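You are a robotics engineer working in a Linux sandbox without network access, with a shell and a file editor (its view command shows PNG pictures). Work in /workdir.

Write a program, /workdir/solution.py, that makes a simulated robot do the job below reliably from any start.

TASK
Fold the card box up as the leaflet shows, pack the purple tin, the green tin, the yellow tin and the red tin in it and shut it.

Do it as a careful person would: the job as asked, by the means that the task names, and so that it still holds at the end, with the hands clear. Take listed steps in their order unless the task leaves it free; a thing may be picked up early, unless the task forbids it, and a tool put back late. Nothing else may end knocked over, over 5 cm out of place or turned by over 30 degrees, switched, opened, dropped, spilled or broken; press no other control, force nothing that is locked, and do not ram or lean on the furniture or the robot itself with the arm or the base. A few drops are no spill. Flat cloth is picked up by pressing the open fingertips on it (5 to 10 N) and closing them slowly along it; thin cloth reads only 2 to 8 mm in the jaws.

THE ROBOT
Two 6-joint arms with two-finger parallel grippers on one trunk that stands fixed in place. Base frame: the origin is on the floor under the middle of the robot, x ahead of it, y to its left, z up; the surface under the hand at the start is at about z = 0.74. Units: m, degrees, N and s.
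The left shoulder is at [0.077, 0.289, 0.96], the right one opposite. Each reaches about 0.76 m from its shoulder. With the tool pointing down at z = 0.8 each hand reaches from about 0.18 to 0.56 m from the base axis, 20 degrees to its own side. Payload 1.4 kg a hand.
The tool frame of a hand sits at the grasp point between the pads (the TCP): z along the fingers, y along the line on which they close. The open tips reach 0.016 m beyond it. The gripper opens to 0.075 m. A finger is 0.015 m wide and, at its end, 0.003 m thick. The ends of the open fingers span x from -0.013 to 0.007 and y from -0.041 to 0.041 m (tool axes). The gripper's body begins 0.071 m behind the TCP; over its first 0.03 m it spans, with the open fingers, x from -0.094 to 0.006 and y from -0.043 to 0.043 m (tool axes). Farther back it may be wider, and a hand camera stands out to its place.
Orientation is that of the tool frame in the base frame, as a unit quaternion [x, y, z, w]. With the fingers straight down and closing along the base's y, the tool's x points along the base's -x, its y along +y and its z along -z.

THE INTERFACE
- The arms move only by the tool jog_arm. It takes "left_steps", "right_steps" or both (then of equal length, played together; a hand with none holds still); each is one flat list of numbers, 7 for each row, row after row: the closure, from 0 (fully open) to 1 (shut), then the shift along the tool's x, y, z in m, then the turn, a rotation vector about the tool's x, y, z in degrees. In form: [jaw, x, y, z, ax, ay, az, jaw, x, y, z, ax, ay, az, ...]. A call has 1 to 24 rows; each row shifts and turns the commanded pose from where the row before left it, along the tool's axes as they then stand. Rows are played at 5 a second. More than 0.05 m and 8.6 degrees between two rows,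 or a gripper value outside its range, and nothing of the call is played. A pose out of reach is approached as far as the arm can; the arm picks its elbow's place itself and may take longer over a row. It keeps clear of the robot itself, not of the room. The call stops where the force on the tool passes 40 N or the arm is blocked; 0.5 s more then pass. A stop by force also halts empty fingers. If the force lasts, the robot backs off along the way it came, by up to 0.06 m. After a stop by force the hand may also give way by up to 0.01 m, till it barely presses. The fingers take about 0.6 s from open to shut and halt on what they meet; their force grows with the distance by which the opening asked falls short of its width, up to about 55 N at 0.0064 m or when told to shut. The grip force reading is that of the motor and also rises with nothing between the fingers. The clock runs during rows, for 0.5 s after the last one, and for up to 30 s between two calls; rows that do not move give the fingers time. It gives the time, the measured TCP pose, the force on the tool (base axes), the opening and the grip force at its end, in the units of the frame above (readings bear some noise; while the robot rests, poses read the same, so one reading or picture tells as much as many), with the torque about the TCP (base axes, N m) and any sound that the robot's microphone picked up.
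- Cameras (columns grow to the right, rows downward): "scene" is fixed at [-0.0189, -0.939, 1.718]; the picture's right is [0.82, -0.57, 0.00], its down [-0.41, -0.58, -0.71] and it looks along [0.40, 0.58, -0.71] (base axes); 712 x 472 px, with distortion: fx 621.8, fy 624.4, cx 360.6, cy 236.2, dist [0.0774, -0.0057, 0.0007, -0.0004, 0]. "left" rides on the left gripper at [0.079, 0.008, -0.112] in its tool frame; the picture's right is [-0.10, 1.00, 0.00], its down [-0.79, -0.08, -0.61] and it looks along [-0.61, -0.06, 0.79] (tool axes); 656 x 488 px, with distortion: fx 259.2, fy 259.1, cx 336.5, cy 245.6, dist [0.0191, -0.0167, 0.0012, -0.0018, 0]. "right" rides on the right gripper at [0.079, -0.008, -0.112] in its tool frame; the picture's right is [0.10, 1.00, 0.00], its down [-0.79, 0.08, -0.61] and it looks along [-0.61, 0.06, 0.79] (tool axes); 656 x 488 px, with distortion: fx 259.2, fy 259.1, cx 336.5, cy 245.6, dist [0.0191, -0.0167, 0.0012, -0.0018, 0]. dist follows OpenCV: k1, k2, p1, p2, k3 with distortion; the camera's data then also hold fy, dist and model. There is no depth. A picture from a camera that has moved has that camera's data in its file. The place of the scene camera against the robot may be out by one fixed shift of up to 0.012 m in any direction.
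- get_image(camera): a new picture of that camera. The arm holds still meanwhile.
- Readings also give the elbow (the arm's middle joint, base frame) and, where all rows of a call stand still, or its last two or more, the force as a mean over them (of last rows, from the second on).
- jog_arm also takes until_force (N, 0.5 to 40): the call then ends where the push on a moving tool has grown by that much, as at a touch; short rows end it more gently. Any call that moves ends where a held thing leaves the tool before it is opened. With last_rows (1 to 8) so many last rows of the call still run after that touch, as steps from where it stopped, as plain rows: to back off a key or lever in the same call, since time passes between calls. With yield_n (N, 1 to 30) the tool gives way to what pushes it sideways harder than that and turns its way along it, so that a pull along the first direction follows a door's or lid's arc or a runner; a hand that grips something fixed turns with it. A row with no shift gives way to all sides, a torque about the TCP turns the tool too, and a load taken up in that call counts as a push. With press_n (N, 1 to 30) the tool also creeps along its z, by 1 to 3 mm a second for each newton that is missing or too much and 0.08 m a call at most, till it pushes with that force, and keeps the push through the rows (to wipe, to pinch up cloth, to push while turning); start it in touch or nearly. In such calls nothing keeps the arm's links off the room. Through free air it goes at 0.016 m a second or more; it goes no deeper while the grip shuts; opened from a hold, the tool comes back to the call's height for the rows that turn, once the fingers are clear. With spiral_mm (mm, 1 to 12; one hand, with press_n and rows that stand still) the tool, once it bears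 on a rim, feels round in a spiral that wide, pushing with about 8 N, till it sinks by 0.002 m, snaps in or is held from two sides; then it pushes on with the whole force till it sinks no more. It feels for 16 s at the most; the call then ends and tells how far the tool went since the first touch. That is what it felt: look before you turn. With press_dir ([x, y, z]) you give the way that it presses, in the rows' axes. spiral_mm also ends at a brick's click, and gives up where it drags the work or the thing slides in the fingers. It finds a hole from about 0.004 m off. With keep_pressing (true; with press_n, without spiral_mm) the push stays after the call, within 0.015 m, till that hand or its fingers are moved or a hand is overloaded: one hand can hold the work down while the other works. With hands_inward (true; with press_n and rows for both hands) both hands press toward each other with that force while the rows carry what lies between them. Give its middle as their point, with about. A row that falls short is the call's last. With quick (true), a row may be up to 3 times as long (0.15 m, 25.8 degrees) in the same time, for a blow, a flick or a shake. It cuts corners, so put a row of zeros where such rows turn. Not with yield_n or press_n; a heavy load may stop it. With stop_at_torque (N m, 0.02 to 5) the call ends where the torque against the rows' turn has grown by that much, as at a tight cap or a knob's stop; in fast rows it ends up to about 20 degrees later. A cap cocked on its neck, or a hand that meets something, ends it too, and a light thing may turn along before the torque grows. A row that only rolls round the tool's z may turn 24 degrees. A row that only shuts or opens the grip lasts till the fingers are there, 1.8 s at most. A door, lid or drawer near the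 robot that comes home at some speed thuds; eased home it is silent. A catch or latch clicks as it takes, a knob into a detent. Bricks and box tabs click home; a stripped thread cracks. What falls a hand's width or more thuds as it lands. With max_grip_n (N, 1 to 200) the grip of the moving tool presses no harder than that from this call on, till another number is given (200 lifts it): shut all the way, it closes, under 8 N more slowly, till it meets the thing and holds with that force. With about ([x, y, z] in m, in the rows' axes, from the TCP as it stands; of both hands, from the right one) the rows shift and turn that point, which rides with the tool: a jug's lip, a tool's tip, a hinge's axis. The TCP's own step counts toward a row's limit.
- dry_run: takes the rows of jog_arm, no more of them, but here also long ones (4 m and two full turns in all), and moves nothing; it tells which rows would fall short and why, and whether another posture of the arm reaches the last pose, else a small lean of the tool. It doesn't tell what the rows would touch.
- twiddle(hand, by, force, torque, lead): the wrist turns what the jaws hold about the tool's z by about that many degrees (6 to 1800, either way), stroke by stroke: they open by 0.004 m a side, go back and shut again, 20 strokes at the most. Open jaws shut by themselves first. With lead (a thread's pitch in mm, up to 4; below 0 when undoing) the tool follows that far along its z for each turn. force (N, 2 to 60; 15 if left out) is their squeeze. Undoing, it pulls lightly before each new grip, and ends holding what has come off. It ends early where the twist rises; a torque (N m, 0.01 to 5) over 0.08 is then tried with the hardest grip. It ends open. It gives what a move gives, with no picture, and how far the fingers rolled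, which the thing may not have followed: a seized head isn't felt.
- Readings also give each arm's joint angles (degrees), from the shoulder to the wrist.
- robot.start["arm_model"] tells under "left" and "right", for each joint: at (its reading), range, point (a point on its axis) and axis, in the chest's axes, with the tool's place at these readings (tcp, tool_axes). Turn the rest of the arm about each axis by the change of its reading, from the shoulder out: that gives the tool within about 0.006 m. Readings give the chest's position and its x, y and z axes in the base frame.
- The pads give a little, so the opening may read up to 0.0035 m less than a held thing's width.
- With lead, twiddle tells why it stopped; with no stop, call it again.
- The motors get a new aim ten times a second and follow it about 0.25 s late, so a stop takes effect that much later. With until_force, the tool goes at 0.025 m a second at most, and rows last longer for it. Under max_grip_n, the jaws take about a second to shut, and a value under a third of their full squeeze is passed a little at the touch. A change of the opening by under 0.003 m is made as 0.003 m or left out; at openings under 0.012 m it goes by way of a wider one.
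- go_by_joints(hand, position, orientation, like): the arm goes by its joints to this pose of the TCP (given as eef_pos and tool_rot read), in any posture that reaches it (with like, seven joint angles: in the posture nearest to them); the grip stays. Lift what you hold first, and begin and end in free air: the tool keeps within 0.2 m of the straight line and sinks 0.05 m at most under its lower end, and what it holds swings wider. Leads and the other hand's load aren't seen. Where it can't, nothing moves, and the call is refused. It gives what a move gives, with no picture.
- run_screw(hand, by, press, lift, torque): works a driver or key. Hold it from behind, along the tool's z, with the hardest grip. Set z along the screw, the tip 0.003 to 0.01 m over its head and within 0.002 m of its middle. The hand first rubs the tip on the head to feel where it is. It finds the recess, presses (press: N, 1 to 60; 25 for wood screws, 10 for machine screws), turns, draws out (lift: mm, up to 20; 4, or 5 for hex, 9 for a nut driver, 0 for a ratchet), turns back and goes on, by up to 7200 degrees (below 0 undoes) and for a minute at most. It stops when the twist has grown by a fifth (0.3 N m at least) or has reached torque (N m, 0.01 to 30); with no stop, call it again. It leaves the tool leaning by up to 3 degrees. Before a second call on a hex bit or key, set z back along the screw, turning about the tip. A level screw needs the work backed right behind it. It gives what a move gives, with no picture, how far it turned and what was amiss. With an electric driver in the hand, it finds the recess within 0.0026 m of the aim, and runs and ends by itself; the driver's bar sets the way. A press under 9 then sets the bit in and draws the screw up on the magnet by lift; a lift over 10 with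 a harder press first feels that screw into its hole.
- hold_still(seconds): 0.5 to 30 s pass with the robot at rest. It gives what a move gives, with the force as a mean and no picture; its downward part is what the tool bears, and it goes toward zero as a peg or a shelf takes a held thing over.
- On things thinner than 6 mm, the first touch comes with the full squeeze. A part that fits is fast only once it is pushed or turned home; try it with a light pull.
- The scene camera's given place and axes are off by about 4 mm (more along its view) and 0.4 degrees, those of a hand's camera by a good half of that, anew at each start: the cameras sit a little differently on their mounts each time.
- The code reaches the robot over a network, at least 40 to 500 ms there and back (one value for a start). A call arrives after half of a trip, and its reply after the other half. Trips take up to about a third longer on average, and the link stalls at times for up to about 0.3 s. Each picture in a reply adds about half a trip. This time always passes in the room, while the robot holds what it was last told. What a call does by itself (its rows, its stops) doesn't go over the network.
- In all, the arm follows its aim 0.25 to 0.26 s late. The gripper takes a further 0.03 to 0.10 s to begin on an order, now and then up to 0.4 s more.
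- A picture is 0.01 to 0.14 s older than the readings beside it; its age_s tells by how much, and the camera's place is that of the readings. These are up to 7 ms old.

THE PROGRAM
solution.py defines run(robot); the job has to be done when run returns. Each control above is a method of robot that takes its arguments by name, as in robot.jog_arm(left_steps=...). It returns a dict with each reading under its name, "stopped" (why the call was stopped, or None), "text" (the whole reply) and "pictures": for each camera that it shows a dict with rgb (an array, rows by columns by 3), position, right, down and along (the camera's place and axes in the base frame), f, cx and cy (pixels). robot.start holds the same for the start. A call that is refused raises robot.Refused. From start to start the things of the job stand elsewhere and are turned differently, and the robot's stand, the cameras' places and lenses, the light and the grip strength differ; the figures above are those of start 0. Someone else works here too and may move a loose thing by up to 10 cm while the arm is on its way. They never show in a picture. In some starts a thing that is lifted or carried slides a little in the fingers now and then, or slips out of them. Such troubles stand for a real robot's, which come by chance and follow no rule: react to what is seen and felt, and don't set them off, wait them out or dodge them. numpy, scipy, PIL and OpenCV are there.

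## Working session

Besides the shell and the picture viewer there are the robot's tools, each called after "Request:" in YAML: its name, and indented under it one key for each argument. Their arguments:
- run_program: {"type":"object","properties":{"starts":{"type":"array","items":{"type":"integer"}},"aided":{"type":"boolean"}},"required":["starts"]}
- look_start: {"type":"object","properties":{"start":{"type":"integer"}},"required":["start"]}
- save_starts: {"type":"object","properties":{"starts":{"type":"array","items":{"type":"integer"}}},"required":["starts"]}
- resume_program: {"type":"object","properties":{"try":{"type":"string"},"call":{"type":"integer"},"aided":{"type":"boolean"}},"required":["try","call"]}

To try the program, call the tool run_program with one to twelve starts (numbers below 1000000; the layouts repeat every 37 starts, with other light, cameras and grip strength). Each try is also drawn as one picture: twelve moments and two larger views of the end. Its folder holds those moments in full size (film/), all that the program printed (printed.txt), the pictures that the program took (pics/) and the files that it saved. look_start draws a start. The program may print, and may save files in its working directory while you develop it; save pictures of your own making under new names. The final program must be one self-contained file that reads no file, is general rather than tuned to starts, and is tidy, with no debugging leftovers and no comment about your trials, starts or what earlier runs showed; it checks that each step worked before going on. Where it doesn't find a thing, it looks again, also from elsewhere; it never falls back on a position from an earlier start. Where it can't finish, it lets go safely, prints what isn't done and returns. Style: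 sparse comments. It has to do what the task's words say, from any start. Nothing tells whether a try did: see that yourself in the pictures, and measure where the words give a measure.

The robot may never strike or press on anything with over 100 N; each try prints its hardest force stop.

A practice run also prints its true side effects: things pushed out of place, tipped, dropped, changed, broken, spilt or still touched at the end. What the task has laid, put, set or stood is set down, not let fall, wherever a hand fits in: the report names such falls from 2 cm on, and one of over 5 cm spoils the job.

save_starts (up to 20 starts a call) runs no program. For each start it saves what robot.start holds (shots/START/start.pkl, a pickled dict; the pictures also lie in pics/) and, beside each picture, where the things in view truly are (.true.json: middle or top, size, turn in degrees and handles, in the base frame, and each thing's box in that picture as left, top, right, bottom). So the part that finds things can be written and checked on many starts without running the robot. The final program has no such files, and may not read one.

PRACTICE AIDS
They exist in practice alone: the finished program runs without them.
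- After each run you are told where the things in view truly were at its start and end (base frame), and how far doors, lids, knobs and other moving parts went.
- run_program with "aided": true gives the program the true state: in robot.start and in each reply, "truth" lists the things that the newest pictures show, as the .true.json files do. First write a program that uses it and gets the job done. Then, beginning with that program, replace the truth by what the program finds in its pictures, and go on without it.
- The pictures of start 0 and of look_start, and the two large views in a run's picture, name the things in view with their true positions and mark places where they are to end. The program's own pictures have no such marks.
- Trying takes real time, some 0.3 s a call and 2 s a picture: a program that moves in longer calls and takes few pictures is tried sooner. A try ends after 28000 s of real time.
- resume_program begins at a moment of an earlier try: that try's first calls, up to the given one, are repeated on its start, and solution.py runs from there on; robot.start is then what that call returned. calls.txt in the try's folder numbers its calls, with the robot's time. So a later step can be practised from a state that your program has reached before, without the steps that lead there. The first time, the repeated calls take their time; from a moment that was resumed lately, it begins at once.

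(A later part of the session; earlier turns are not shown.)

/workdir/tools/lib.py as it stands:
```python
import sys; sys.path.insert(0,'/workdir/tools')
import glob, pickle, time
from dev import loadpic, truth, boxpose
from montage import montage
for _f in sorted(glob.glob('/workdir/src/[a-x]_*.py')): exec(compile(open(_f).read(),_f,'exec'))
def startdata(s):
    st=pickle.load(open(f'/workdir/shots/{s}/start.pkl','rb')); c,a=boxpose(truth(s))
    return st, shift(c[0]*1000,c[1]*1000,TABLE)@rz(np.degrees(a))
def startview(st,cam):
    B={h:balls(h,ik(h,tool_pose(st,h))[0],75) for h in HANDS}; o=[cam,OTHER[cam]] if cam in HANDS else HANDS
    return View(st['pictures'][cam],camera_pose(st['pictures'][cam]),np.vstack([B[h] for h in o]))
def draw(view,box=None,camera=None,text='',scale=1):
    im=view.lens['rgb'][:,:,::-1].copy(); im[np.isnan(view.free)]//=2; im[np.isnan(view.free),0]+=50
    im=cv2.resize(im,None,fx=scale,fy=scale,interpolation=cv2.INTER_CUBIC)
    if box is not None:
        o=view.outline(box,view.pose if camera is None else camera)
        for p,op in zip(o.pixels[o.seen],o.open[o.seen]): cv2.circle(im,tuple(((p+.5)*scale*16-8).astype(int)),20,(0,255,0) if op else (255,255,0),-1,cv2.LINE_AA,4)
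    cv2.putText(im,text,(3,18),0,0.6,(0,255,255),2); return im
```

```bash
cd /workdir; sed -n 1,290p src/f_acts.py
```

```text
def toe(R):
    """The lowest point of the shut fingertips, in the tool's frame."""
    return np.stack(np.broadcast_arrays(-0.5 + 7.5 * np.clip(-R[..., 2, 0] / 0.09, -1, 1), 0, 16), -1)


def table_of(rows, stage):
    """The columns of a table, read between its rows."""
    return [np.interp(stage, np.arange(len(rows)), column) for column in np.transpose(rows)]


Task = namedtuple('Task', 'hand poses cost conditions')
HOLD_GAPE, LIFT = 50.0, 68.0
FLAT_PANELS = ('base', 'front', 'top', 'back', 'lid')
ROLL = ('front', 'top', 'inner', 'near front ear', 'far front ear')
SIDES = ('near side', 'far side')
LATCHED = dict(zip(ROLL + SIDES, (90, 93, 87, 90, 90, 90, 90)))
# For each kind of flap: where along its crease it is swept and at which leans of the tool; where the blank is pinned meanwhile.
UPRIGHT = [-15, -8, -3, 3, 10]
SWEEPS = {'side': ([-50, -30, -10], UPRIGHT, [-30, -10, 10], [-10, 15, 40, 60]), 'inner': ([-15, 15], [-28, -35, -20], [-30, 0, 30], [100, 110]),
          'wing': ([-25, -5, 15, 30], UPRIGHT, [-25, 0, 25], [-200, -180, -160]), 'tuck': ([-30, 0, 30], UPRIGHT, [-25, 0, 25], [-200, -180, -160])}
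# The front wall's three angles; then the tool's tilt, its opening, the fingertip's overlap and its push inward and up.
ROLLING = np.array([(0, 0, 0, 38, 0, 34, 0, 0), (0, 0, 0, 38, 0, 40, 2, 1), (4, 4, 52, 38, 0, 50, 5, 2.6), (26, 4, 52, 38, 0, 50, 5.2, 2),
                    (54, 4, 52, 38, 0, 50, 4.8, 0.3), (80, 4, 52, 38, 0, 50, 4.3, -1.5), (84, 4, 54, 39, 30, 40, 3.5, -1.5),
                    (87, 5, 63, 40, 48, 11, 3.2, -1.7), (88, 9, 72, 26, 45, 12, 1.8, -4), (88, 13, 89, 8, 41, 13, 0.8, -6),
                    (89, 18, 110, 0, 34, 13, 0.8, -7), (90, 40, 118, 0, 20, 15, 1, -4), (90, 58, 118, 0, 15, 10, 0, 0)], float)
# The back wall's and the lid's angles; the fingertip's place along the lid, its distance from it and its push; the tool's tilt.
SHUTTING = np.array([(0, 0, 205, 42, 0, 38), (0, 0, 160, 34, 0, 38), (50, 3, 135, 12, 0.5, 38), (68, 6, 115, 2, 1, 38), (84, 10, 95, 1, 1.5, 38),
                     (90, 28, 80, 1, 2.5, 38), (90, 47, 72, 0, 3, 34), (90, 69, 70, 0, 3.5, 25), (90, 81, 70, 0, 11, 20), (90, 93, 70, 0, 11, 10)], float)


class Hands(Lookout):
    """The single folds and moves. Each is planned for the box as it now lies, yields, and is carried out when resumed."""

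    def ground(self, name):
        """As the crease's frame, but on the underside of the card."""
        return self.box.but(dict(top=0, back=0, lid=0)).crease(name) @ shift(z=-CARD / 2)

    def holds(self, hand, xs, ys, push, box=None):
        """Ways to press on the blank with both fingertips."""
        x, y, roll, tilt = grid(xs, ys, np.arange(-180, 180, 30), [-55, -45, -35, -25, -12, 0, 12, 25, 35, 45, 55])
        R = self.box.pose @ shift(x, y, CARD) @ rz(roll) @ ry(tilt) @ DOWN
        conditions = dict(width=HOLD_GAPE, force=np.array([0, 0, -push]), point=toe(R), touch=FLAT_PANELS, box=box)
        return Task(hand, placed(R, toe(R)), abs(tilt) / 150 + 20 * ~self.on_table(R[..., :3, 3], 25), conditions)

    def extent(self, task, rows):
        """The arm's bulk along these rows of the task and above their start."""
        return np.concatenate([self.bulk(task.hand, task.poses[rows], **rows_of(task.conditions, rows, len(task.poses))),
                               self.bulk(task.hand, shift(z=28) @ task.poses[rows, :1], HOLD_GAPE)], 2)

    def pair(self, work, hold, what, lever=None):
        """The best way for one hand to work while the other holds."""
        work, hold = (task._replace(cost=self.shaken(task.cost)) for task in (work, hold))
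        scores = [self.rate(task.hand, task.poses, **task.conditions) for task in (work, hold)]
        a, b = shortlist(scores[0], work.cost, 240 // work.poses.shape[1]), shortlist(scores[1], hold.cost, 400)
        if len(a) == 0 or len(b) == 0:
            raise Unreachable(f'found no way for the {(hold if len(a) else work).hand} hand to {what}')
        ours, theirs = self.extent(work, a), self.extent(hold, b)
        score, cost = np.minimum.outer(scores[0][a], scores[1][b]), work.cost[a] + hold.cost[b].T + (lever(a, b) if lever else 0)
        # The room between the arms is worked out only for pairs that might still be the best.
        unchecked = np.ones(score.shape, bool)
        while unchecked[best := np.unravel_index(np.argmax(merit(score, cost)), score.shape)]:
            i = best[0]
            some = np.lexsort((-merit(score[i], cost[i]), ~unchecked[i]))[:25]
            score[i, some], unchecked[i, some] = np.minimum(score[i, some], apart(ours[i:i + 1], theirs[some])[0]), False
        i, j = best
        self.planned(what, score[i, j], cost[i, j], 'work %.2f hold %.2f gap %.2f' % (scores[0][a[i]], scores[1][b[j]], apart(ours[i:i + 1], theirs[j:j + 1])[0, 0]))  #d
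        if score[i, j] < 0.05:
            raise Unreachable(f'found no room for both hands to {what}')
        self.merits.append(merit(score, cost)[i, j])
        return a[i], hold.poses[b[j], 0]

    def approach(self, hand, pose, width):
        self.go(hand, pose, width)
        self.busy[hand] = 'works'
        return self.look(hand)

    def press(self, hand, pose, push, point=TIP):
        arm = self.arms[hand]
        self.land(hand, pose, point)
        pose = shift(*(apply(arm.pose, point) - apply(pose, point))) @ pose
        self.play(hand, [Step(pose, None, np.array([0, 0, -min(0.7 * push, 18)]), point)] * 3)
        self.keep(hand, push)

    def keep(self, hand, push):
        """Brings the push of a hand that presses down to this force."""
        arm = self.arms[hand]
        for _ in range(4):
            lack = np.clip(push + arm.force[2], -9, min(9, push + 8 + arm.step.force[2]))
            if abs(lack) > 2:
                self.play(hand, [arm.step._replace(force=arm.step.force - [0, 0, lack])] * 3)

    def hold(self, hand, pose, push, side=np.zeros(3), height=25):
        arm = self.arms[hand]
        self.go(hand, shift(z=height) @ pose, HOLD_GAPE)
        self.busy[hand] = 'holds'
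        self.press(hand, pose, push, toe(pose))
        if side.any():
            self.play(hand, [arm.step._replace(force=arm.step.force + side)])
        print('  hold', hand, apply(inv(self.box.pose) @ arm.pose, toe(pose)).round(), 'tilt %.0f' % np.degrees(np.arccos(-pose[2, 2])), arm.force.round())  #d

    def let_go(self, hand, rise=30):
        arm = self.arms[hand]
        self.busy.pop(hand, None)
        self.play(hand, [Step(arm.goal)] + [Step(T) for T in between(arm.goal, shift(z=rise) @ arm.goal)])

    def pry(self, name):
        """Starts a flat flap off the table: one fingertip presses behind the crease, the other pad turns the edge up."""
        G, length, touch = self.ground(name), LENGTHS[name], family(name) + (PANELS[name].parent, 'front')
        spots, leans = ([-15, 0, 15], [27, 32, 37]) if name == 'inner' else ([-25, 0, 25], [17, 22, 27, 32][:3 + (name in SIDES)])
        v, facing, cant, most = grid(spots, [-1, 1], [-25, -12, 0, 12, 25], leans)
        lean = np.linspace(0, 1, 3) * (most + 3) - 3
        R = G @ shift(length - 69, v, CARD) @ ry(-lean) @ rx(cant) @ rz(90 * facing) @ DOWN
        heel = toe(R[:, :1]) + facing[..., None] * [0, 40, 0]
        cost = abs(cant) / 45 + (max(leans) - most) / 30 + abs(v) / 500 + 20 * ~self.on_table((G @ shift(length, v))[..., :3, 3], 16)
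        hand, i = self.choose(HANDS, placed(R, heel), GAPE, cost, 'start the ' + name, touch=touch, force=along(G, -np.array([0, 5, 5]), 0, -28), point=heel)
        arm, v, facing, cant, most, corner = self.arms[hand], v[i, 0], facing[i, 0], cant[i, 0], most[i, 0], heel[i, 0] * [1, 0, 1]
        yield
        self.park(OTHER[hand])
        print('  v', v, 'facing', facing, 'cant', cant, 'most', most)  #d

        def inner(width):
            return corner + [0, facing * (width / 2 + 2.5), 0]

        def at(u, z, lean, point):
            return placed(G @ shift(u, v, z) @ ry(-lean) @ rx(cant) @ rz(90 * facing) @ DOWN, point)

        def bear(leans, width, gape, **options):
            self.play(hand, [Step(at(u, CARD, lean, inner(width)), gape, along(G, *force), inner(width)) for lean in leans], **options)

        outer = corner - [0, facing * GAPE / 2, 0]
        G = self.approach(hand, at(length + 8, 30, -3.5, outer), GAPE) @ G
        G = shift(z=self.land(hand, at(length + 8, 0, -3.5, outer), outer)) @ G
        u, v = apply(inv(G) @ arm.pose, inner(GAPE))[:2]
        force = np.array([0, 0, -20.0])
        for _ in range(2):
            bear([-2.8] * 3, GAPE, GAPE)
            force[2] -= np.clip(31 + arm.force[2], -10, 10)
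        # The outer tip drags on the table till the hand leans enough. Each new limit makes the jaws take up their slack.
        widths = []  #d
        for n, lean in enumerate(np.r_[-2.8, -2.7:2.5:0.45]):
            before = arm.width
            bear([lean] * 5, min(length - u, GAPE), 0, max_grip_n=11 + n % 2)
            widths.append(arm.width)  #d
            if before - 0.8 < arm.width < length - u - 1.5:
                break
        widths.append(0)  #d
        for n, lean in enumerate(np.arange(lean + 4.5, most + 2.4, 5)):
            before, force[0] = arm.width, -np.clip(lean + 2, 0, 5)
            force[2] -= 0.5 * np.clip(31 + arm.force[2], -6, 4) if lean < 14 else -2
            bear([lean - 3.3, lean - 1.6, lean, lean], arm.width, 0, max_grip_n=np.interp(lean, (12, 27), (11.7, 9.3)) + n % 2 * 0.3)
            widths.append(arm.width)  #d
            if arm.width < before - 9:
                self.setbacks += lean < 20
                break
        print('  u %.1f' % u, np.round(widths), self.state('scene'))  #d
        u, t = apply(inv(G) @ arm.pose, inner(arm.width))[0], np.linspace(0, 1, 9)[1:]
        easing = zip(lean * (1 - t) + 8 * t, np.interp(t, (0, 0.5), (arm.width, GAPE)), 0.7 * force * np.c_[(1 - t) ** 2, 0 * t, 1 - t * t])
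        steps = [Step(at(u, CARD, lean, inner(width)), width, along(G, *push), inner(width)) for lean, width, push in easing]
        self.play(hand, steps + [Step(at(u, 30, 8, inner(GAPE)))] * 2, max_grip_n=200)

    def sweep(self, name, most):
        """One hand sweeps a started flap over while the other pins the panel that it hangs on."""
        hand, length, parent, G = 'left' if name == 'inner' else 'right', LENGTHS[name], PANELS[name].parent, self.ground(name)
        rest, high, s = self.box.angles[name], 0.6 * length, np.sign(PANELS[name].hinge[0])

        def face(angle, r=length):
            return np.array([r * cos(angle) + 1.5 * sin(angle), 1.5 + r * sin(angle) - 1.5 * cos(angle)])

        # The fingertip's distance from the crease and its height; its push inward and down.
        low = np.clip(face(rest)[1] - 16, 2, high)
        under = face(rest)[1] - low
        way = [(face(rest)[0] + 12, low, 0, 0)] + [(face(rest)[0] + 1, low, push, 0) for push in (1, 3, 4.5)]
        way += [(*(face(a) + [2, -under]), 5, 0) for a in np.arange(rest + 6, 75, 6) if face(a)[1] - under < high]
        way += [(u, high, 5, 0) for u in np.arange(way[-1][0] - 7, -0.05 * length, -7)]
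        way += [(*face(a, min(0.74 * length, high / sin(a))), 5.5 * sin(a), -6 * cos(a)) for a in np.linspace(106, most, 2 + int((most - 106) / 10))]
        way = np.array(way)

        def eased(rest):
            """A crease that has been bent before resists only by degrees."""
            return np.clip((atan(way[:, 1], way[:, 0]) - rest) / 50, 0.15, 1)[:, None]

        way[:, 2:] *= eased(rest) if rest > 45 else 1
        back = [(u, z, 0.4 * push, 0) for u, z, push, _ in way[:3:-1] if u < 8] + [(15, high + 3, 0, 0), (25, 45, 0, 0), (25, 70, 0, 0)]
        spots, leans, xs, ys = SWEEPS[name.split()[-1]]
        v, facing, lean, cant, wide = grid((s or 1) * np.array(spots), [-1, 1], leans, [-35, -20, -10, 0, 10, 20, 35], [0, 1])
        R = ry(-lean) @ rx(cant) @ rz(90 * facing) @ DOWN

        def steps(rows, i=slice(None)):
            u, z, push, down = np.transpose(rows)
            gape = wide[i] * np.interp(u, (-30, 0, 35), (30, 48, GAPE))
            nose = toe(G @ R[i]) + (facing[i] * np.where(wide[i], -gape / 2, 3))[..., None] * [0, 1, 0]
            return placed(G @ shift(u, v[i], z) @ R[i], nose), gape, along(G, -push, 0, -down), nose

        poses, gape, force, nose = steps(way[[0, 3, np.argmin(abs(way[:, 0] - 8)), -1]])
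        conditions = dict(width=gape, force=force, point=nose, touch=family(name) + (parent,), box=self.box.but({name: np.array([rest, rest, 80, most])}))
        cost = (cant / 40) ** 2 + abs(lean - leans[0]) / 60 - 0.15 * wide + 9 * wide * (np.minimum(low - GAPE * sin(lean), way[-1, 1] - 30 * sin(lean)) < 6)
        hold = self.holds(OTHER[hand], (s or 1) * np.array(xs), ys, 25, self.box.but({name: np.array([rest, 90, most])}))
        spot = apply(inv(G) @ hold.poses[:, 0], TIP)
        i, pose = self.pair(Task(hand, poses, cost, conditions), hold, 'fold the ' + name, lambda a, b: abs(v[a] - spot[b, 1]) / 200 - spot[b, 0] / 400)
        yield
        print('  v', v[i], 'facing', facing[i], 'lean', lean[i], 'cant', cant[i], 'wide', wide[i])  #d
        G = self.approach(hand, shift(z=35) @ poses[i, 0], gape[i, 0]) @ G
        self.hold(OTHER[hand], pose, 25, along(G, 2, 0, 0))
        there, home = ([Step(*step) for step in zip(*steps(rows, i))] for rows in (way, back))
        self.play(hand, [Step(shift(z=z) @ there[0].pose) for z in (16, 6)] + there[:5])
        bias = self.follow(hand, there[5:] + there[-1:] * 2)
        print('  over', self.state('scene'))  #d
        # A crease that has been worked hard springs back less.
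        again = [step._replace(force=share * step.force + share ** 3 * bias) for step, share in zip(there, eased(85))][-6:]
        again += [again[-1]._replace(force=again[-1].force + along(G, 0, 0, -5))] * 4
        arm = self.arms[hand]
        for stroke in [home[:6] + again] * 2 * (parent == 'base') + [home]:
            if apply(inv(G) @ arm.pose, there[-1].point)[0] < way[-1, 0] - 15:
                print('  slipped over')  #d
                self.move(hand, shift(z=60) @ arm.pose)
                break
            self.play(hand, stroke)
            if stroke is not home: print('  worked', self.state('scene'), arm.force.round(), bias.round(), apply(inv(G) @ arm.pose, there[-1].point).round(1))  #d
        self.let_go(OTHER[hand])

    def fold_ear(self, name, most):
        """One finger sweeps the ear round while the other stays outside the side; the jaws then close on both."""
        side, front = PANELS[name].parent, 'front' in name
        hand, rest = 'left' if front else 'right', self.box.angles[name]
        box = self.box.but({side: max(self.box.angles[side], 85)})
        E = box.crease(name)
        inward = -np.sign(E[2, 1])
        H = E @ rx(90 * inward)
        angles = np.r_[rest - 24, rest - 12, np.linspace(rest, most, 17)]
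        x = 42 * cos(angles) + 1.5 * sin(angles)
        y = 42 * sin(angles) - 1.5 * cos(angles) - np.interp(angles, (70, 100), (5, 0))
        gape = np.maximum(y + np.interp(angles, (118, 142), (25, 2.5)), 14)
        tilt, swing, cant = grid([30, 36, 42, 50], [-24, -12, 0, 12, 24], [-10, 0, 10])
        point = np.stack(np.broadcast_arrays(-8, -inward * gape / 2, 16), -1)
        poses = placed(H @ shift(x, inward * y, 0) @ rz(swing * np.interp(angles, (60, 130), (1, 0.3))) @ rx(cant) @ ori(180, tilt, 180), point)
        push = np.interp(angles, (rest - 12, rest + 10, max(100, rest + 11), 140), (0, 0.8, 0.8, 0))
        force = along(H, -push * sin(angles), inward * push * cos(angles), 0)
        key = np.arange(0, len(angles), 3)
        conditions = dict(width=gape[key], force=force[key], point=point[key], touch=(name, side), box=box.but({name: np.maximum(angles[key], rest)}))
        cost = abs(tilt - 44) / 30 + abs(swing) / 60 + abs(cant) / 30
        hold = self.holds(OTHER[hand], [-30, 0, 30], [-30, -65, -112] if front else [20, 50], 20)
        i, pose = self.pair(Task(hand, poses[:, key], cost, conditions), hold, 'fold the ' + name)
        yield
        print('  tilt', tilt[i], 'swing', swing[i], 'cant', cant[i])  #d
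        fix = self.approach(hand, shift(z=45) @ poses[i, 0], gape[0])
        steps = [Step(*step) for step in zip(fix @ poses[i], gape, force, point)]
        self.hold(OTHER[hand], pose, 20)
        self.play(hand, [Step(shift(z=20) @ steps[0].pose), steps[0]])
        self.follow(hand, steps + steps[-1:])
        print('  over', self.state(hand))  #d
        back = [step._replace(force=np.zeros(3)) for step, angle in zip(steps, angles) if angle > 70][::-1]
        self.play(hand, back + [Step(shift(z=z) @ back[-1].pose) for z in (0, 20, 45)])
        self.let_go(OTHER[hand])

    def roll_front(self):
        """One finger rolls the front wall up and over the ears, then the other backs it from outside."""
        hand, G = 'left', self.ground('front')
        stage = np.arange(0.75, len(ROLLING) - 0.9, 0.25)
        *angles, tilt, gape, overlap, push, lift = table_of(ROLLING, stage)
        angles = [np.maximum(a, min(self.box.angles[name], most)) for name, a, most in zip(ROLL, angles, (0, 20, 60))]
        edge = apply(inv(G) @ self.box.but(dict(zip(ROLL, angles))).panel('inner'), [0, 194.5, 0])
        heading = np.maximum(sum(angles), 102 - tilt)
        u = edge[:, 0] - overlap * cos(heading) + np.interp(heading, (150, 200), (3, 0)) + 12 * (stage < 1)
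        z = np.maximum(edge[:, 2] - overlap * sin(heading), 5)
        v, facing, first, last = grid([-35, -15, 15, 35], [-1, 1], [-25, -12, 0, 12, 25], [-45, -34, -22, 0, 22, 34, 45])
        R = G @ shift(u, v, z) @ ry(tilt) @ rx(first + (last - first) * np.clip(1 + (stage - stage[-1]) / 1.5, 0, 1)) @ rz(90 * facing) @ DOWN
        point = (facing * gape / 2)[..., None] * [0, 1, 0] + TIP
        poses, force = placed(R, point), along(G, -push, 0, lift)
        key = np.arange(1, len(stage), 4)
        box = self.box.but({name: a[key] for name, a in zip(ROLL, angles)})
        roll = Task(hand, poses[:, key], abs(first) / 60 + abs(last) / 250 + abs(v) / 250,
                    dict(width=gape[key], force=force[key], point=point[:, key], box=box, touch=ROLL + ('base',)))
        cost = roll.cost + np.clip(1 - self.rate(hand, roll.poses, **roll.conditions), 0, None)[:, None] * 2
        pressing = dict(width=15, force=-np.array([(0, 0, 12), (0, 0, 22), (0, 0, 0)]), touch=ROLL + ('base',), box=box.pick((0, [-1])))
        i, press = self.pair(Task(hand, shift(z=np.array([0, 42, 58])) @ poses[:, -1:], cost, pressing), self.ridge(), 'press the tabs home')
        same = (v == v[i]) & (facing == facing[i]) & (last == last[i])
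        i, pose = self.pair(roll._replace(cost=roll.cost + 99 * ~same), self.holds('right', [-20, 0, 20], [-65, -50, -35], 25), 'fold the front wall')
        yield
        print('  v', v[i], 'facing', facing[i], 'cant', first[i], last[i])  #d
        before = self.box.pose
        poses = self.approach(hand, poses[i, 0] @ shift(z=-35), 0) @ poses[i]
        self.hold('right', pose, 25)
        steps = [Step(*step) for step in zip(poses, gape, force, point[i])]
        self.move(hand, poses[0], pace=12)
        self.heard = ''
        bias = self.follow(hand, steps[:18])
        # Pushed too far in, the wall would swing the ears into the inner wall's way. Pressing them down takes force.
        bias = self.follow(hand, steps[18:32], bias, [0, 0, 0.15])
```

```bash
cd /workdir; sed -n 291,540p src/f_acts.py
```

```text
        self.follow(hand, [step for step in steps[32:] for _ in range(2)], bias, [0, 0, 0.7], 22)
        self.play(hand, [steps[-1]._replace(width=0)] * 5, max_grip_n=14)
        print('  rolled w %.1f' % self.arms[hand].width, self.heard, self.state('right'))  #d
        if not 4 < self.arms[hand].width < 20:
            raise Trouble('the front wall is not between the fingers')
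        loose = self.box.angles
        self.box.angles = loose | LATCHED | dict(top=60, inner=120)
        try:
            self.let_go('right')
            self.latch(self.box.pose @ inv(before) @ press)
        finally:
            self.box.angles = loose | (LATCHED if 'click' in self.heard else dict(front=45, top=30, inner=60))

    def ridge(self):
        """Ways to press on the front wall's top."""
        v, facing, swing, tilt, cant = grid([-55, -40, -25, 25, 40, 55], [-1, 1], [-40, -20, 0, 20, 40], [-25, -12, 0], np.arange(-45, 46, 15))
        R = self.ground('front') @ shift(-5, v, np.array([58, 85])) @ ry(tilt) @ rx(cant) @ rz(90 + 90 * facing + swing) @ DOWN
        conditions = dict(width=0, force=np.array([(0, 0, -34), (0, 0, 0)]), touch=ROLL, box=self.box.but(dict(front=90, top=60, inner=120)))
        return Task('right', placed(R, TIP), abs(tilt) / 80 + abs(cant) / 250 + abs(swing) / 150 + abs(v) / 400, conditions)

    def latch(self, pose):
        """The right hand presses on the wall's top while the left one, which pinches it, draws the tabs down into their slots."""
        left, right = self.arms['left'], self.arms['right']
        self.press('right', self.approach('right', shift(z=25) @ pose, 0) @ pose, 34)
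        print('  pressed', apply(inv(self.ground('front')) @ right.pose, TIP).round(1), right.force.round(), self.heard, self.state('right'))  #d
        pinch = left.goal
        for depth, pull in ((3, 8), (6, 13), (9, 14)):
            if self.heard.count('click') < 2:
                self.play('left', [Step(shift(z=-depth) @ pinch, 0, np.array([0, 0, -pull]))] * 3)
                print('  down', depth, 'w %.1f' % left.width, left.force.round(), right.force.round(), self.heard)  #d
                self.keep('right', 34)
        for grip in (4, 7, 10):
            if self.heard.count('click') < 2:
                self.play('left', [Step(shift(z=-5) @ pinch, 18)] * 4 * (grip == 4) + [Step(shift(z=-5) @ pinch, 0)] * 7, max_grip_n=grip)
                print('  light', grip, 'w %.1f' % left.width, right.force.round(), self.heard, self.state('right'))  #d
        pinch = left.pose
        self.play('left', [Step(pinch)] * 2)
        print('  clicked', self.state('right'))  #d
        # The tabs catch before the top lies flat, which takes both hands.
        ridge = shift(*along(self.box.pose, 0, -2, TABLE + 55 - apply(pinch, TIP)[2])) @ pinch
        self.play('left', [Step(pinch, 25)] * 3, max_grip_n=200)
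        self.move('left', shift(z=14) @ ridge)
        self.play('left', [Step(left.goal, 0)] * 3)
        with suppress(Trouble):
            self.press('left', ridge, 22)
        print('  both', apply(inv(self.ground('front')) @ left.pose, TIP).round(1), left.force.round(), right.force.round(), self.heard, self.state('right'))  #d
        self.play('left', [Step(left.goal, 30)] * 3, max_grip_n=200)
        self.let_go('left', 60 if apply(left.pose, TIP)[2] < TABLE + 45 else 25)
        self.let_go('right')

    def tipped(self, angle):
        G = self.box.crease('back')
        return Box(G @ ry(angle) @ inv(G) @ self.box.pose, self.box.angles | {'back': angle})

    def fold_back(self):
        """The right hand pins the lid while a left fingertip tips the tray up onto its back wall."""
        hand, arm, rest = 'left', self.arms['left'], self.box.angles['back']
        angles = np.r_[rest, rest, rest, np.linspace(rest, 90, 21)]
        off, push = np.r_[14, 6, 0, np.zeros(21)], np.r_[0, 0, 3, np.full(21, 6.0)]
        trays = self.tipped(angles).pose
        v, roll, first, last, cant = grid([-30, 0, 30], [-180, -135, -90, -45, 0], [25, 35, 45], [0, 20, 40], [-30, -15, 0, 15, 30])
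        R = self.box.pose @ rx(-(first + (last - first) * angles / 90)) @ ry(cant) @ rz(roll) @ DOWN
        R[..., :3, 3] = (trays @ shift(v, WALL + 5 + off, 33))[..., :3, 3]
        poses, force = placed(R, TIP), along(trays, 0, -push, 0)
        key = [0, 3, 8, 13, 18, 23]
        work = Task(hand, poses[:, key], abs(cant) / 100 + abs(v) / 200 + abs(first - 45) / 100 + abs(last - 20) / 200 + abs(roll + 90) / 400,
                    dict(width=0, force=force[key], box=self.tipped(angles[key]), touch=ROLL))
        i, pose = self.pair(work, self.holds('right', [-20, 0, 20], [-235, -210, -185], 26, self.tipped(90)), 'fold the back wall')
        yield
        print('  v', v[i], 'roll', roll[i], 'tilt', first[i], last[i], 'cant', cant[i])  #d
        poses = self.approach(hand, shift(z=35) @ poses[i, 0], 0) @ poses[i]
        self.hold('right', pose, 26, along(self.box.pose, 0, 2, 0), 25 + 140 * sin(rest))
        self.move(hand, poses[0])
        self.play(hand, [Step(poses[k], 0, 0.8 * force[k]) for k in (1, 2, 3, 3, 3)])
        felt, meant = (norm(apply(inv(self.box.crease('back')) @ T, TIP)[::2]) for T in (arm.pose, poses[3]))
        print('  wall %.1f' % (felt - meant), self.tips())  #d
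        poses = shift(*along(trays, 0, felt - meant, 0).T) @ poses
        steps = [Step(T, 0, f) for T, f in zip(poses, force)]
        self.follow(hand, steps[4:])
        print('  over', self.state('scene'))  #d
        self.play(hand, [step._replace(force=step.force * k / 12) for k, step in list(enumerate(steps[11:]))[::-1]])
        self.move(hand, shift(*along(trays[11], 0, 25, 0)) @ poses[11])
        self.let_go('right', 130)
        over = shift(*along(trays, 0, -8, 26).T) @ poses
        self.move(hand, shift(z=40) @ arm.goal)
        self.move(hand, over[14])
        self.play(hand, [Step(T) for T in over[14:2:-1]])
        self.let_go(hand, 40)

    def press_flat(self):
        """Lays the lid down again for its flaps to be folded."""
        lid = self.holds('right', [-20, 0, 20], [-235, -210, -185], 8, self.box.but({'back': 0}))
        i, pose = self.pair(lid, self.holds('left', [-30, 0, 30], [20, 50], 15), 'lay the lid flat')
        yield
        self.hold('left', pose, 15)
        self.hold('right', lid.poses[i, 0], 8, height=25 + 160 * np.tan(np.radians(self.box.angles['back'])))
        self.let_go('right', 60)
        self.let_go('left', 60)

    def carry(self, wall, B):
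        """Slides the box to the pose B by a wall that stands."""
        boxes = Box(np.array([self.box.pose, B]), self.box.angles)
        G = boxes.crease(wall) @ shift(-3.3 * (wall == 'front'))
        v, facing, cant = grid([-45, -20, 0, 20, 45], [-1, 1], np.arange(-45, 46, 7.5))
        poses = placed(G @ shift(0, v, 28) @ rx(cant) @ rz(90 * facing) @ DOWN, TIP)
        hand, i = self.choose(HANDS, poses, 25, abs(cant) / 100 + abs(v) / 150, 'slide the box', box=boxes, touch=family(wall) + ROLL[3:], rise=45)
        poses = poses[i]
        yield
        self.park(OTHER[hand])
        poses[0] = self.approach(hand, shift(z=45) @ poses[0], 40) @ poses[0]
        self.move(hand, poses[0], pace=15)
        self.play(hand, [Step(poses[0], 0)] * 6, max_grip_n=20)
        self.move(hand, poses[1], pace=10, rest=2)
        self.tins.update({colour: apply(B @ inv(self.box.pose), place) for colour, place in self.tins.items() if self.inside(place)})
        self.box.pose = B
        self.play(hand, [Step(poses[1], 35)] * 4, max_grip_n=200)
        self.let_go(hand, 45)

    def inside(self, place):
        return abs(apply(inv(self.box.pose), place)[:2]).max() < 62

    def spot(self, hand, colour, place):
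        """Where the tin is in the hand's own reckoning, if it is near that place."""
        view = self.picture(hand)
        pose, score = locate([view], tin_shape(colour), shift(*place), (20, 20, 0), (4, 2))
        self.record('tin', hand, view, (colour, pose, score))  #d
        if score < 0.15:
            raise Trouble(f'the {colour} tin is not where it should be')
        return pose[:3, 3]

    def bring(self, colour, targets, costs):
        """Takes a tin to one of these places and sets it down."""
        place = self.tins.pop(colour)
        target, roll, tilt, spin = grid(range(len(targets)), np.arange(-180, 180, 15), np.r_[-45, -36:37:12], np.arange(-90, 91, 30))
        taking = np.array([1, 1, 0, 0])
        spots = np.where(taking[:, None], place, targets[target]) + [(0, 0, z) for z in (0, LIFT, LIFT, 0)]
        poses = shift(*np.moveaxis(spots, -1, 0)) @ placed(rz(yaw_of(self.box.pose) + roll + spin * taking) @ shift(z=9) @ ry(tilt) @ DOWN, TIP)
        cost, gape = abs(tilt) / 80 + abs(spin) / 400 + costs[target], 66 if self.inside(place) else GAPE
        try:
            hand, i = self.choose(HANDS, poses, np.where(taking, gape, 62), cost, f'move the {colour} tin', rise=0)
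        finally:
            self.tins[colour] = place
        start, above, _, end = poses[i]
        yield
        self.park(OTHER[hand])
        print('  roll', roll[i], 'tilt', tilt[i], 'spin', spin[i], 'to', apply(inv(self.box.pose), targets[target[i, 0]]).round())  #d
        self.go(hand, shift(z=-13) @ above, gape)
        del self.tins[colour]
        start = shift(*(self.spot(hand, colour, place) - place)) @ start
        self.move(hand, start, pace=10, rest=3)
        self.play(hand, [Step(start, 0)] * 7, max_grip_n=25)
        self.set_down(hand, [end, end, start])
        self.tins[colour] = self.spot(hand, colour, targets[target[i, 0]])

    def set_down(self, hand, poses):
        """Stands the held tin at the first of these poses that works out, or else on what is under it."""
        arm = self.arms[hand]

        def lift():
            self.move(hand, shift(z=max(TABLE + 9 + LIFT - apply(arm.goal, TIP)[2], 0)) @ arm.goal, pace=15, rest=2)

        def holding():
            return abs(arm.width - 2 * TIN_RADIUS) < 4.5

        self.laden.add(hand)
        for pose in poses:
            with suppress(Trouble):
                if holding():
                    lift()
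                    self.go(hand, shift(z=LIFT) @ pose)
                    print('  held w %.1f' % arm.width, self.state(hand))  #d
                if holding():
                    self.land(hand, pose)
                break
        else:
            with suppress(Trouble):
                self.move(hand, shift(z=TABLE + 7 - apply(arm.goal, TIP)[2]) @ arm.goal, pace=8, until_force=8)
        self.laden.discard(hand)
        if not holding():
            raise Trouble('the tin is not in the fingers')
        self.play(hand, [Step(arm.goal, 62)] * 4, max_grip_n=200)
        lift()

    def shut(self):
        """A right fingertip sweeps the lid over and holds it ajar while a left finger pushes the tuck flap in behind the front wall."""
        stage = np.arange(0, len(SHUTTING) - 0.9, 0.25)
        back, lid, r, off, push, tilt = table_of(np.maximum(SHUTTING, [self.box.angles['back'], self.box.angles['lid'], 0, 0, 0, 0]), stage)
        box = self.box.but(dict(back=back, lid=lid))
        F = box.panel('lid')
        v, roll, most, cant = grid([-20, 0, 20], [0, 90, 180], [26, 32, 38], [-24, -12, 0, 12, 24])
        R = self.box.pose @ rx(np.minimum(tilt, most)) @ ry(cant) @ rz(roll) @ DOWN
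        R[..., :3, 3] = (F @ shift(v, -137.7 - r, -off - 2 * (stage < 6)))[..., :3, 3]
        poses, force = placed(R, TIP), along(F, 0, 0, push)
        key = np.arange(0, len(stage), 4)
        work = Task('right', poses[:, key], abs(cant) / 100 + abs(v) / 200 + (38 - most) / 60,
                    dict(width=0, force=force[key], box=box.pick((slice(None), key)), touch=('lid', 'tuck')))
        # The left fingertip first backs the front wall and then pushes: its place, the tool's tilt, its force inward and up.
        y, z, tip, shove, lift = np.transpose([(89, 42, 45, 0.5, 0), (114, 59, 15, 0, 0), (109, 59, 15, 0.5, 0), (104, 59, 15, 1.5, 0.5),
                                               (99, 59, 15, 2.5, 1), (94, 59, 15, 3.2, 1.3), (89, 59, 15, 3.8, 1.5), (84, 59, 16, 4.3, 1.7),
                                               (79, 59, 17, 4.8, 2), (75, 59, 18, 5, 2)])
        u, facing, lean = grid([-20, 0, 20], [0, 180], [-24, -12, 0, 12, 24])
        R = self.box.pose @ shift(u, y, z) @ rx(-tip) @ ry(lean) @ rz(facing) @ DOWN
        tucks, shove, key = placed(R, toe(R)), along(self.box.pose, 0, -shove, lift), [0, 1, 5, 9]
        ajar = self.box.but(dict(back=90, lid=69, tuck=np.array([60, 60, 75, 100])))
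        conditions = dict(width=0, force=shove[key], box=ajar, touch=ROLL + ('lid', 'tuck'))
        i, pose = self.pair(work, Task('left', tucks[:, key], abs(u) / 100 + abs(lean) / 60, conditions), 'shut the lid')
        j = np.argmin(abs(tucks[:, 0] - pose).sum((1, 2)))
        yield
        print('  v', v[i], 'roll', roll[i], 'tilt', most[i], 'cant', cant[i], 'L', u[j], facing[j], lean[j])  #d
        poses = self.approach('right', shift(z=30) @ poses[i, 0], 0) @ poses[i]
        away = shift(*along(self.box.pose, 0, 25, 0))
        tucks = self.approach('left', shift(z=25) @ away @ pose, 0) @ tucks[j]
        self.move('left', away @ tucks[0])
        self.move('left', tucks[0], force=shove[0], pace=6)
        loose = self.box.angles
        try:
            self.follow('right', [Step(T, 0, f) for T, f in zip(poses[:29], force)])
            print('  swept', self.tips(), self.state('left'))  #d
            slid = apply(self.arms['left'].pose, TIP) - apply(tucks[0], TIP)
            slid = shift(*along(self.box.pose, 0, slid @ self.box.pose[:3, 1] - 1, 0))
            self.box = Box(slid @ self.box.pose, loose | dict(back=90, lid=69))
            steps, tucks = ([Step(slid @ T, 0, f) for T, f in zip(*way)] for way in ((poses, force), (tucks, shove)))
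            self.follow('right', steps[28:29] * 4)
            self.move('left', away @ tucks[0].pose)
            self.move('left', tucks[1].pose, rest=2)
            print('  ready', self.tips(), self.state('left'))  #d
            bias = np.zeros(3)
            for k in (2, 4, 6, 8):
                self.play('right', [steps[28]._replace(force=steps[28].force * (1 + k / 6))] * 2)
                bias = self.follow('left', tucks[k:k + 2], bias)
                print('  push', k, self.tips(), self.state('left'))  #d
            self.follow('left', tucks[-1:] * 6, bias)
            print('  pushed', self.tips(), self.state('left'))  #d
            self.follow('right', steps[29:33] + steps[32:33] * 2)
            print('  down', self.tips(), self.state('left'))  #d
            self.play('left', [step._replace(force=np.zeros(3)) for step in tucks[-3:0:-2]])
            print('  off', self.tips(), self.state('left'))  #d
            self.follow('right', steps[33:] + steps[-1:] * 2)
            print('  home', self.tips(), self.state('left'))  #d
            self.let_go('right', 100)
        except Trouble:
            self.box.angles = loose | dict(back=30, lid=35)
            raise
```

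```bash
cd /workdir; cat src/g_job.py src/y_run.py; cat tools/plan.py
```

```text
SPRING, STARTED = 0.58, 19.0
HANDIEST = shift(395, 30, TABLE) @ rz(-3)
SPOTS = [(-37, -36, CARD), (35, -36, CARD), (-37, 27, CARD), (35, 27, CARD)]


def unhandy(poses, wanted=HANDIEST):
    off = poses[..., :2, 3] - wanted[:2, 3]
    return norm([off[..., 0] / 200, off[..., 1] / 300, (yaw_of(poses) - yaw_of(wanted)) / 60], axis=0)


def any_angle(name, most=110):
    return {name: np.arange(-40 if name.endswith('ear') else 0, most, 1.5)}


class Job(Hands):
    """The steps in their order; each is looked at afterward and done again where needed."""

    def until(self, what, done, act, check, tries=4, detour=None):
        self.doing, self.setbacks = what, 0
        for _ in range(tries):
            if done():
                return
            print('==', what)  #d
            try:
                self.arrange(act)
                hard = detour and self.prospect(act, self.box) < -0.3
                self.perform(max(act, detour, key=partial(self.prospect, box=self.box)) if hard else act)
            except Trouble as trouble:
                print(f'{what}: {trouble}')
                self.setbacks += 1
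                if not isinstance(trouble, Unreachable):
                    self.withdraw()
            check()
            self.checkpoint(what)  #d
        if not done():
            raise Trouble('it did not work out')

    def perform(self, act):
        list(act())
        self.busy.clear()

    def prospect(self, act, box):
        """How well the act could be done if the box lay so."""
        real, (self.box, self.merits) = (self.box, self.merits), (box, [])
        self.quiet = getattr(self, 'quiet', 0) + 1  #d
        try:
            next(act())
            return max(min(self.merits), -2.5)
        except Unreachable:
            return -3
        finally:
            self.box, self.merits = real
            self.quiet -= 1  #d

    def free_places(self):
        """Poses to which the box can slide without meeting anything, the handiest first."""
        x, y, yaw = (a[:, 0] for a in grid(np.arange(300, 480, 10), np.arange(-260, 100, 12), np.arange(-20, 21, 5)))
        poses = shift(x, y, TABLE) @ rz(yaw)
        order = np.argsort(unhandy(poses))
        poses = poses[order[self.on_table(apply(poses[order], np.c_[PANELS['base'].outline, [0] * 4]), -12).all(-1)]]
        rim = rim_points(panel_poses(self.box, self.box.pose))[0][::2]
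        solids = [(self.fixtures['leaflet'], 22)] + [(tin_solid(place), 14) for place in self.tins.values() if not self.inside(place)]
        start = apply(self.box.pose, rim)
        for solid, margin in solids:
            need = min(margin, distance(solid, start).min() - 2)
            for share in (1, 0.7, 0.4):
                poses = poses[distance(solid, start + share * (apply(poses, rim) - start)).min(-1) > (margin if share == 1 else need)]
        return poses

    def arrange(self, act):
        """Slides the box if the act would go much better elsewhere."""
        walls = [name for name in SIDES if self.box.angles[name] > 60] + ['front'] * (self.box.angles['front'] > 80)
        here = self.prospect(act, self.box) + 0.2 * bool(self.setbacks) - 0.35 * max(self.setbacks - 1, 0)
        if here > 0.25 or not walls:
            return
        poses, best, slide = self.free_places(), here + 0.25 - 0.6 * unhandy(self.box.pose), None
        for count in range(60):
            if len(poses) == 0 or best > 0.5 - 0.6 * unhandy(poses[0]) - 0.01 * count:
                break
            pose, poses = poses[0], poses[unhandy(poses, poses[0]) > 0.14]
            value = min(self.prospect(act, Box(pose, self.box.angles)), 0.5) - 0.6 * unhandy(pose)
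            if value > best:
                slides = [partial(self.carry, wall, pose) for wall in walls]
                merits = {option: self.prospect(option, self.box) for option in slides}
                if max(merits.values()) > 0:
                    best, slide = value, max(merits, key=merits.get)
        print('  arrange %.2f -> %.2f' % (here, best), count, slide and (slide.args[0], slide.args[1][:2, 3], round(yaw_of(slide.args[1]))))  #d
        if slide:
            self.perform(slide)
            self.inspect()

    def flap(self, name, most, wanted):
        sweeps, states = [], any_angle(name)
        if 'side' in name:
            # Hard folding bends a side's ears back.
            side, ears = (a[:, 0] for a in grid(states[name], [0, -7, -14, -22, -30]))
            states = {panel: (side if panel == name else ears)[(side > 65) | (ears == 0)] for panel in family(name)}

        def act():
            if self.box.angles[name] < 10:
                yield from self.pry(name)
                self.box.angles[name] = STARTED
            else:
                yield from self.sweep(name, most)
                self.box.angles[name] = SPRING * (most - 10)
                sweeps.append(most)

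        self.until('fold the ' + name, lambda: self.box.angles[name] >= wanted - 4 * len(sweeps), act, lambda: self.inspect(states), 12)

    def sides(self):
        """The easier one comes first, since the box can be slid by it."""
        def ease(name):
            return self.box.angles[name] + self.prospect(partial(self.sweep, name, 148), self.box.but({name: STARTED}))

        for name in sorted(SIDES, key=ease, reverse=True):
            self.flap(name, 148, 83)

    def ear(self, name):
        mosts = [157, 160, 162, 162, 162]

        def act():
            yield from self.fold_ear(name, mosts[0])
            self.box.angles[name] = 88
            del mosts[0]

        self.until('fold the ' + name, lambda: self.box.angles[name] >= 76, act, lambda: self.inspect(any_angle(name, 125)))

    def front(self):
        front, curl = (a[:, 0] for a in grid(np.r_[0, 9:70:3], np.arange(28, 130, 4)))
        front, curl = front[curl < 70 + front], curl[curl < 70 + front]
        states = {name: np.r_[row, LATCHED[name]] for name, row in zip(ROLL, (front, 0.2 * curl, 0.8 * curl))}

        def act():
            # The ears could not be pressed down while a side leans outward.
            for side in SIDES:
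                if self.box.angles[side] < 77:
                    yield from self.carry(side, self.box.pose)
                    self.box.angles[side] = 83
            yield from self.roll_front()

        self.until('fold the front wall', lambda: self.box.angles['front'] > 80, act, lambda: self.inspect(states), 5)
        self.box.angles.update(LATCHED)

    def back(self):
        def act():
            yield from self.fold_back()
            self.box.angles['back'] = 29

        self.until('fold the back wall', lambda: self.box.angles['back'] > 17, act, lambda: self.inspect(any_angle('back', 70)))

    def flat(self):
        def act():
            yield from self.press_flat()
            self.box.angles['back'] = 3

        self.until('lay the lid flat', lambda: self.box.angles['back'] < 10, act, lambda: self.inspect(any_angle('back', 70)))

    def room_for(self, colour, places, solids=()):
        others = [tin_solid(place) for other, place in self.tins.items() if other != colour]
        return np.min([distance(solid, places + [0, 0, 10]) for solid in others + list(solids)], 0) - TIN_RADIUS

    def free_spots(self, but=None):
        others = [place for colour, place in self.tins.items() if colour != but]
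        return [spot for spot in apply(self.box.pose, SPOTS) if cdist([spot], others).min() > 48]

    def pack(self, colour):
        x, y = (a[:, 0] for a in grid(np.arange(-49, 50, 4), np.arange(-48, 41, 3)))
        places = apply(self.box.pose, np.c_[x, y, 0 * x + CARD])
        costs = cdist(self.free_spots(colour) or apply(self.box.pose, SPOTS), places) / 40 + np.clip(5 - self.room_for(colour, places), 0, None) / 5
        return self.bring(colour, places[costs.argmin(1)], costs.min(1) / 10 + 0.15 * np.arange(len(costs)))

    def fetch(self, colour):
        """Stands a tin that is hard to reach on a part of the table from where it can be packed."""
        x, y = (a[:, 0] for a in grid(np.arange(self.top[0, 0] + 45, self.top[1, 0] - 40, 35), self.top[1, 1] - np.arange(45, 320, 35)))
        places, real = np.c_[x, y, 0 * x + TABLE], self.tins[colour]
        room = self.room_for(colour, places, [self.fixtures['leaflet'], *self.box.solids().values()])
        costs = np.maximum(abs(norm((places - shoulder('left')[:3, 3])[:, :2], axis=1) - 390) - 90, 0) / 200 + np.clip(50 - room, 0, None) / 100
        costs += 20 * ((room < 15) | (norm(places - self.box.pose[:3, 3], axis=1) < 120) | (norm(places - real, axis=1) < 40))
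        for i in np.argsort(costs)[:16]:
            self.tins[colour] = places[i]
            costs[i] += max(0.5 - self.prospect(partial(self.pack, colour), self.box), 0) - 50
        self.tins[colour], best = real, np.argsort(costs)[:6]
        return self.bring(colour, places[best], costs[best] + 50)

    def tin(self, colour):
        first = self.tins[colour]

        def check():
            if colour not in self.tins:
                self.find_tin(colour, likely=[first, self.box.pose[:3, 3], *self.free_spots()[:1]])

        def done():
            """A tin that has come down out of place may stay there if it leaves room for the others."""
            left = sum(not self.inside(place) for place in self.tins.values())
            return self.inside(self.tins[colour]) and (len(self.free_spots()) >= left or self.setbacks > 2)

        self.until(f'pack the {colour} tin', done, partial(self.pack, colour), check, 7, partial(self.fetch, colour))

    def lid(self):
        back, lid = (a[:, 0] for a in grid(np.arange(8, 90, 4), np.arange(0, 96, 4.5)))
        states = dict(back=back, lid=lid, tuck=np.where(back + lid > 168, 87.0, 60))

        def act():
            yield from self.shut()
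            self.box.angles.update(back=88, lid=94, tuck=85)

        self.until('shut the lid', lambda: self.box.angles['back'] + self.box.angles['lid'] > 174, act, lambda: self.inspect(states))

    def steps(self):
        ends = ('near ', 'far ')
        return ([self.sides, partial(self.flap, 'inner', 106, 32)] + [partial(self.ear, end + 'front ear') for end in ends]
                + [self.front] + [partial(self.ear, end + 'back ear') for end in ends] + [self.back, self.flat]
                + [partial(self.flap, end + 'wing', 174, 84) for end in ends] + [partial(self.flap, 'tuck', 114, 52), self.back]
                + [partial(self.tin, colour) for colour in HUES] + [self.lid])


def run(robot):
    job = Job(robot)
    try:
        for step in [job.find_blank, job.survey, job.look_around] + job.steps():
            step()
        print('The box is folded, packed and shut.')
    except (Trouble, robot.Refused) as trouble:
        print(f'Not done: {job.doing}, nor what comes after it ({trouble}).')
        if job.box is None:
            return
        job.withdraw()
    for hand in HANDS:
        with suppress(Trouble, robot.Refused):
            job.park(hand)
"""Kinematic mock: python3 tools/plan.py [-v] starts..."""
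exec(open('/workdir/tools/lib.py').read())
ROOM=pickle.load(open('/workdir/tmp/leaflets.pkl','rb'))
import builtins,traceback
class Dry(Job):
    verbose=False
    def __init__(g,s):
        st,B=startdata(s); Job.__init__(g,type('R',(),{'start':st,'Refused':KeyError})); L,(near,left,right)=ROOM[s]; T=truth(s); g.log=[]
        G=shift(-11,-5); g.box=Box(G@B)
        if s==26: L=shift(642,-75,TABLE)
        left=round((left-22)/50)*50+22 if s not in(26,24,19) else right+745; near=near if near>100 else 120 if s==12 else 170
        g.top=np.array([(near,left-745),(L[0,3],left)])+G[:2,3]; g.fixtures.update(leaflet=leaflet_solid(G@L),wall=wall_solid(left-770))
        g.tins={c:apply(G,np.array(T[c+' tin']['centre'])*1000-[0,0,10]) for c in HUES}; g.block={h:0 for h in HANDS}; g.worst={}; g.heard=''; g.rows=0
        for h in HANDS:
            a=g.arms[h]; a.q=a.aim=a.solve(shift(280,330*SIDE[h],960)@DOWN)[0]; a.command=fk(h,a.q)
    def call(g,*a,**k): return {}
    def play(g,hand,steps,**k):
        if not steps: return
        a=g.arms[hand]; fn=[f.name for f in traceback.extract_stack()]; act=[n for n in fn if n in('pry','sweep','fold_ear','roll_front','latch','fold_back','press_flat','carry','bring','shut','inspect','withdraw')][-1:]
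        if 'max_grip_n' in k: g.block[hand]=0 if k['max_grip_n']>100 else dict(pry=65,bring=54,carry=4).get(act[0],9)
        qs=[];ls=[];ws=[]
        for s in steps:
            g.rows+=len(list(a.rows(s))); q=a.solve(s.pose)[0]; qs.append(q); ls.append(a.loaded(q,s.force,s.point)); a.width=max(a.gape,g.block[hand]); ws.append(a.width)
        a.q=a.aim+FLEX*(compliance(hand,a.aim,s.point)@s.force); a.force=s.force*1.0
        qs,ls,ws=map(np.array,(qs,ls,ws)); c=a.balls(qs,ws)
        m=dict(reach=min(reach(qs).min(),reach(ls).min()),trunk=off_trunk(hand,ls,ws).min(),arm=g.room(hand,np.stack([c,balls(hand,ls,ws)],1)[...,BULKY,:]).min())
        for n,solid in (g.fixtures|{n:tin_solid(p) for n,p in g.tins.items()}).items():
            if n not in('table','board'): m[n]=(np.where(REAL,distance(solid,c)-RADII,99).min()-2)/10
        for n,v in m.items():
            key=(act[0] if act else '')+('/go' if 'travel' in fn else '')+':'+n+hand[0].upper()
            if v<min(0,g.worst.get(key,0)): g.worst[key]=v
        if act==['roll_front']: g.heard+='click click'
    def land(g,hand,pose,point=None): g.move(hand,shift(z=-3)@pose); g.move(hand,pose); return 0
    def look(g,hand): return np.eye(4)
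    def inspect(g,*scans):
        A=g.box.angles
        for n in [n for s in scans for n in s][:1]:
            if A[n]>20 and n in('near side','far side','inner','tuck','near wing','far wing'): A[n]=85 if 'side' in n else 96 if 'wing' in n else 46 if n=='inner' else 60
        hand,q=g.vantage([n for s in scans for n in s],[])
        try: g.go(hand,g.arms[hand].true(q))
        except Trouble as t: g.log.append('I!')
    def spot(g,hand,colour,place): return place
    def find_tin(g,colour,**k): raise Trouble('lost tin')
    def checkpoint(g,n):
        if g.worst: g.log.append('{%s %s}'%(code(n),' '.join('%s%.1f'%kv for kv in g.worst.items()))); g.worst={}
    def planned(g,what,score,cost,text):
        if getattr(g,'quiet',0): return
        if score<0.3 or cost>1.6: g.log.append(code(what)+('!' if score<0.05 else ':%.1f'%score+('c%.1f'%cost if cost>1 else '')))
        if g.verbose: builtins.print('  plan',what,'%.2f cost %.2f'%(score,cost),text)
    def perform(g,act):
        f=getattr(act,'func',None); Job.perform(g,act)
        if f==g.carry: g.log.append('->%.0f,%.0f,%.0f'%(*g.box.pose[:2,3],yaw_of(g.box.pose)))
        if f==g.fetch: g.log.append('F%s%.0f,%.0f'%(act.args[0][0],*g.tins[act.args[0]][:2]))
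def code(what):
    w=what.split(); return ('p' if w[0]=='start' else '')+''.join(x[0] for x in w[2:]).upper()
if __name__=='__main__':
    args=sys.argv[1:]; Dry.verbose='-v' in args
    if not Dry.verbose: print=lambda *a,**k:(g.log.append('[%s]'%a[0][-45:]) if ': ' in str(a[0]) else None)
    else: Dry.explain=0.3
    for s in [int(a) for a in args if a!='-v']:
        g=Dry(s); t=time.process_time(); B=g.box.pose
        try:
            for step in g.steps(): step()
        except Trouble as e: g.log.append('FAILED '+g.doing)
        builtins.print('%2d %3.0f %4.0f %3.0f lf%3.0f %3.0fs |'%(s,B[0,3],B[1,3],yaw_of(B),g.top[1,0]-B[0,3],time.process_time()-t),' '.join(g.log),flush=True)
```

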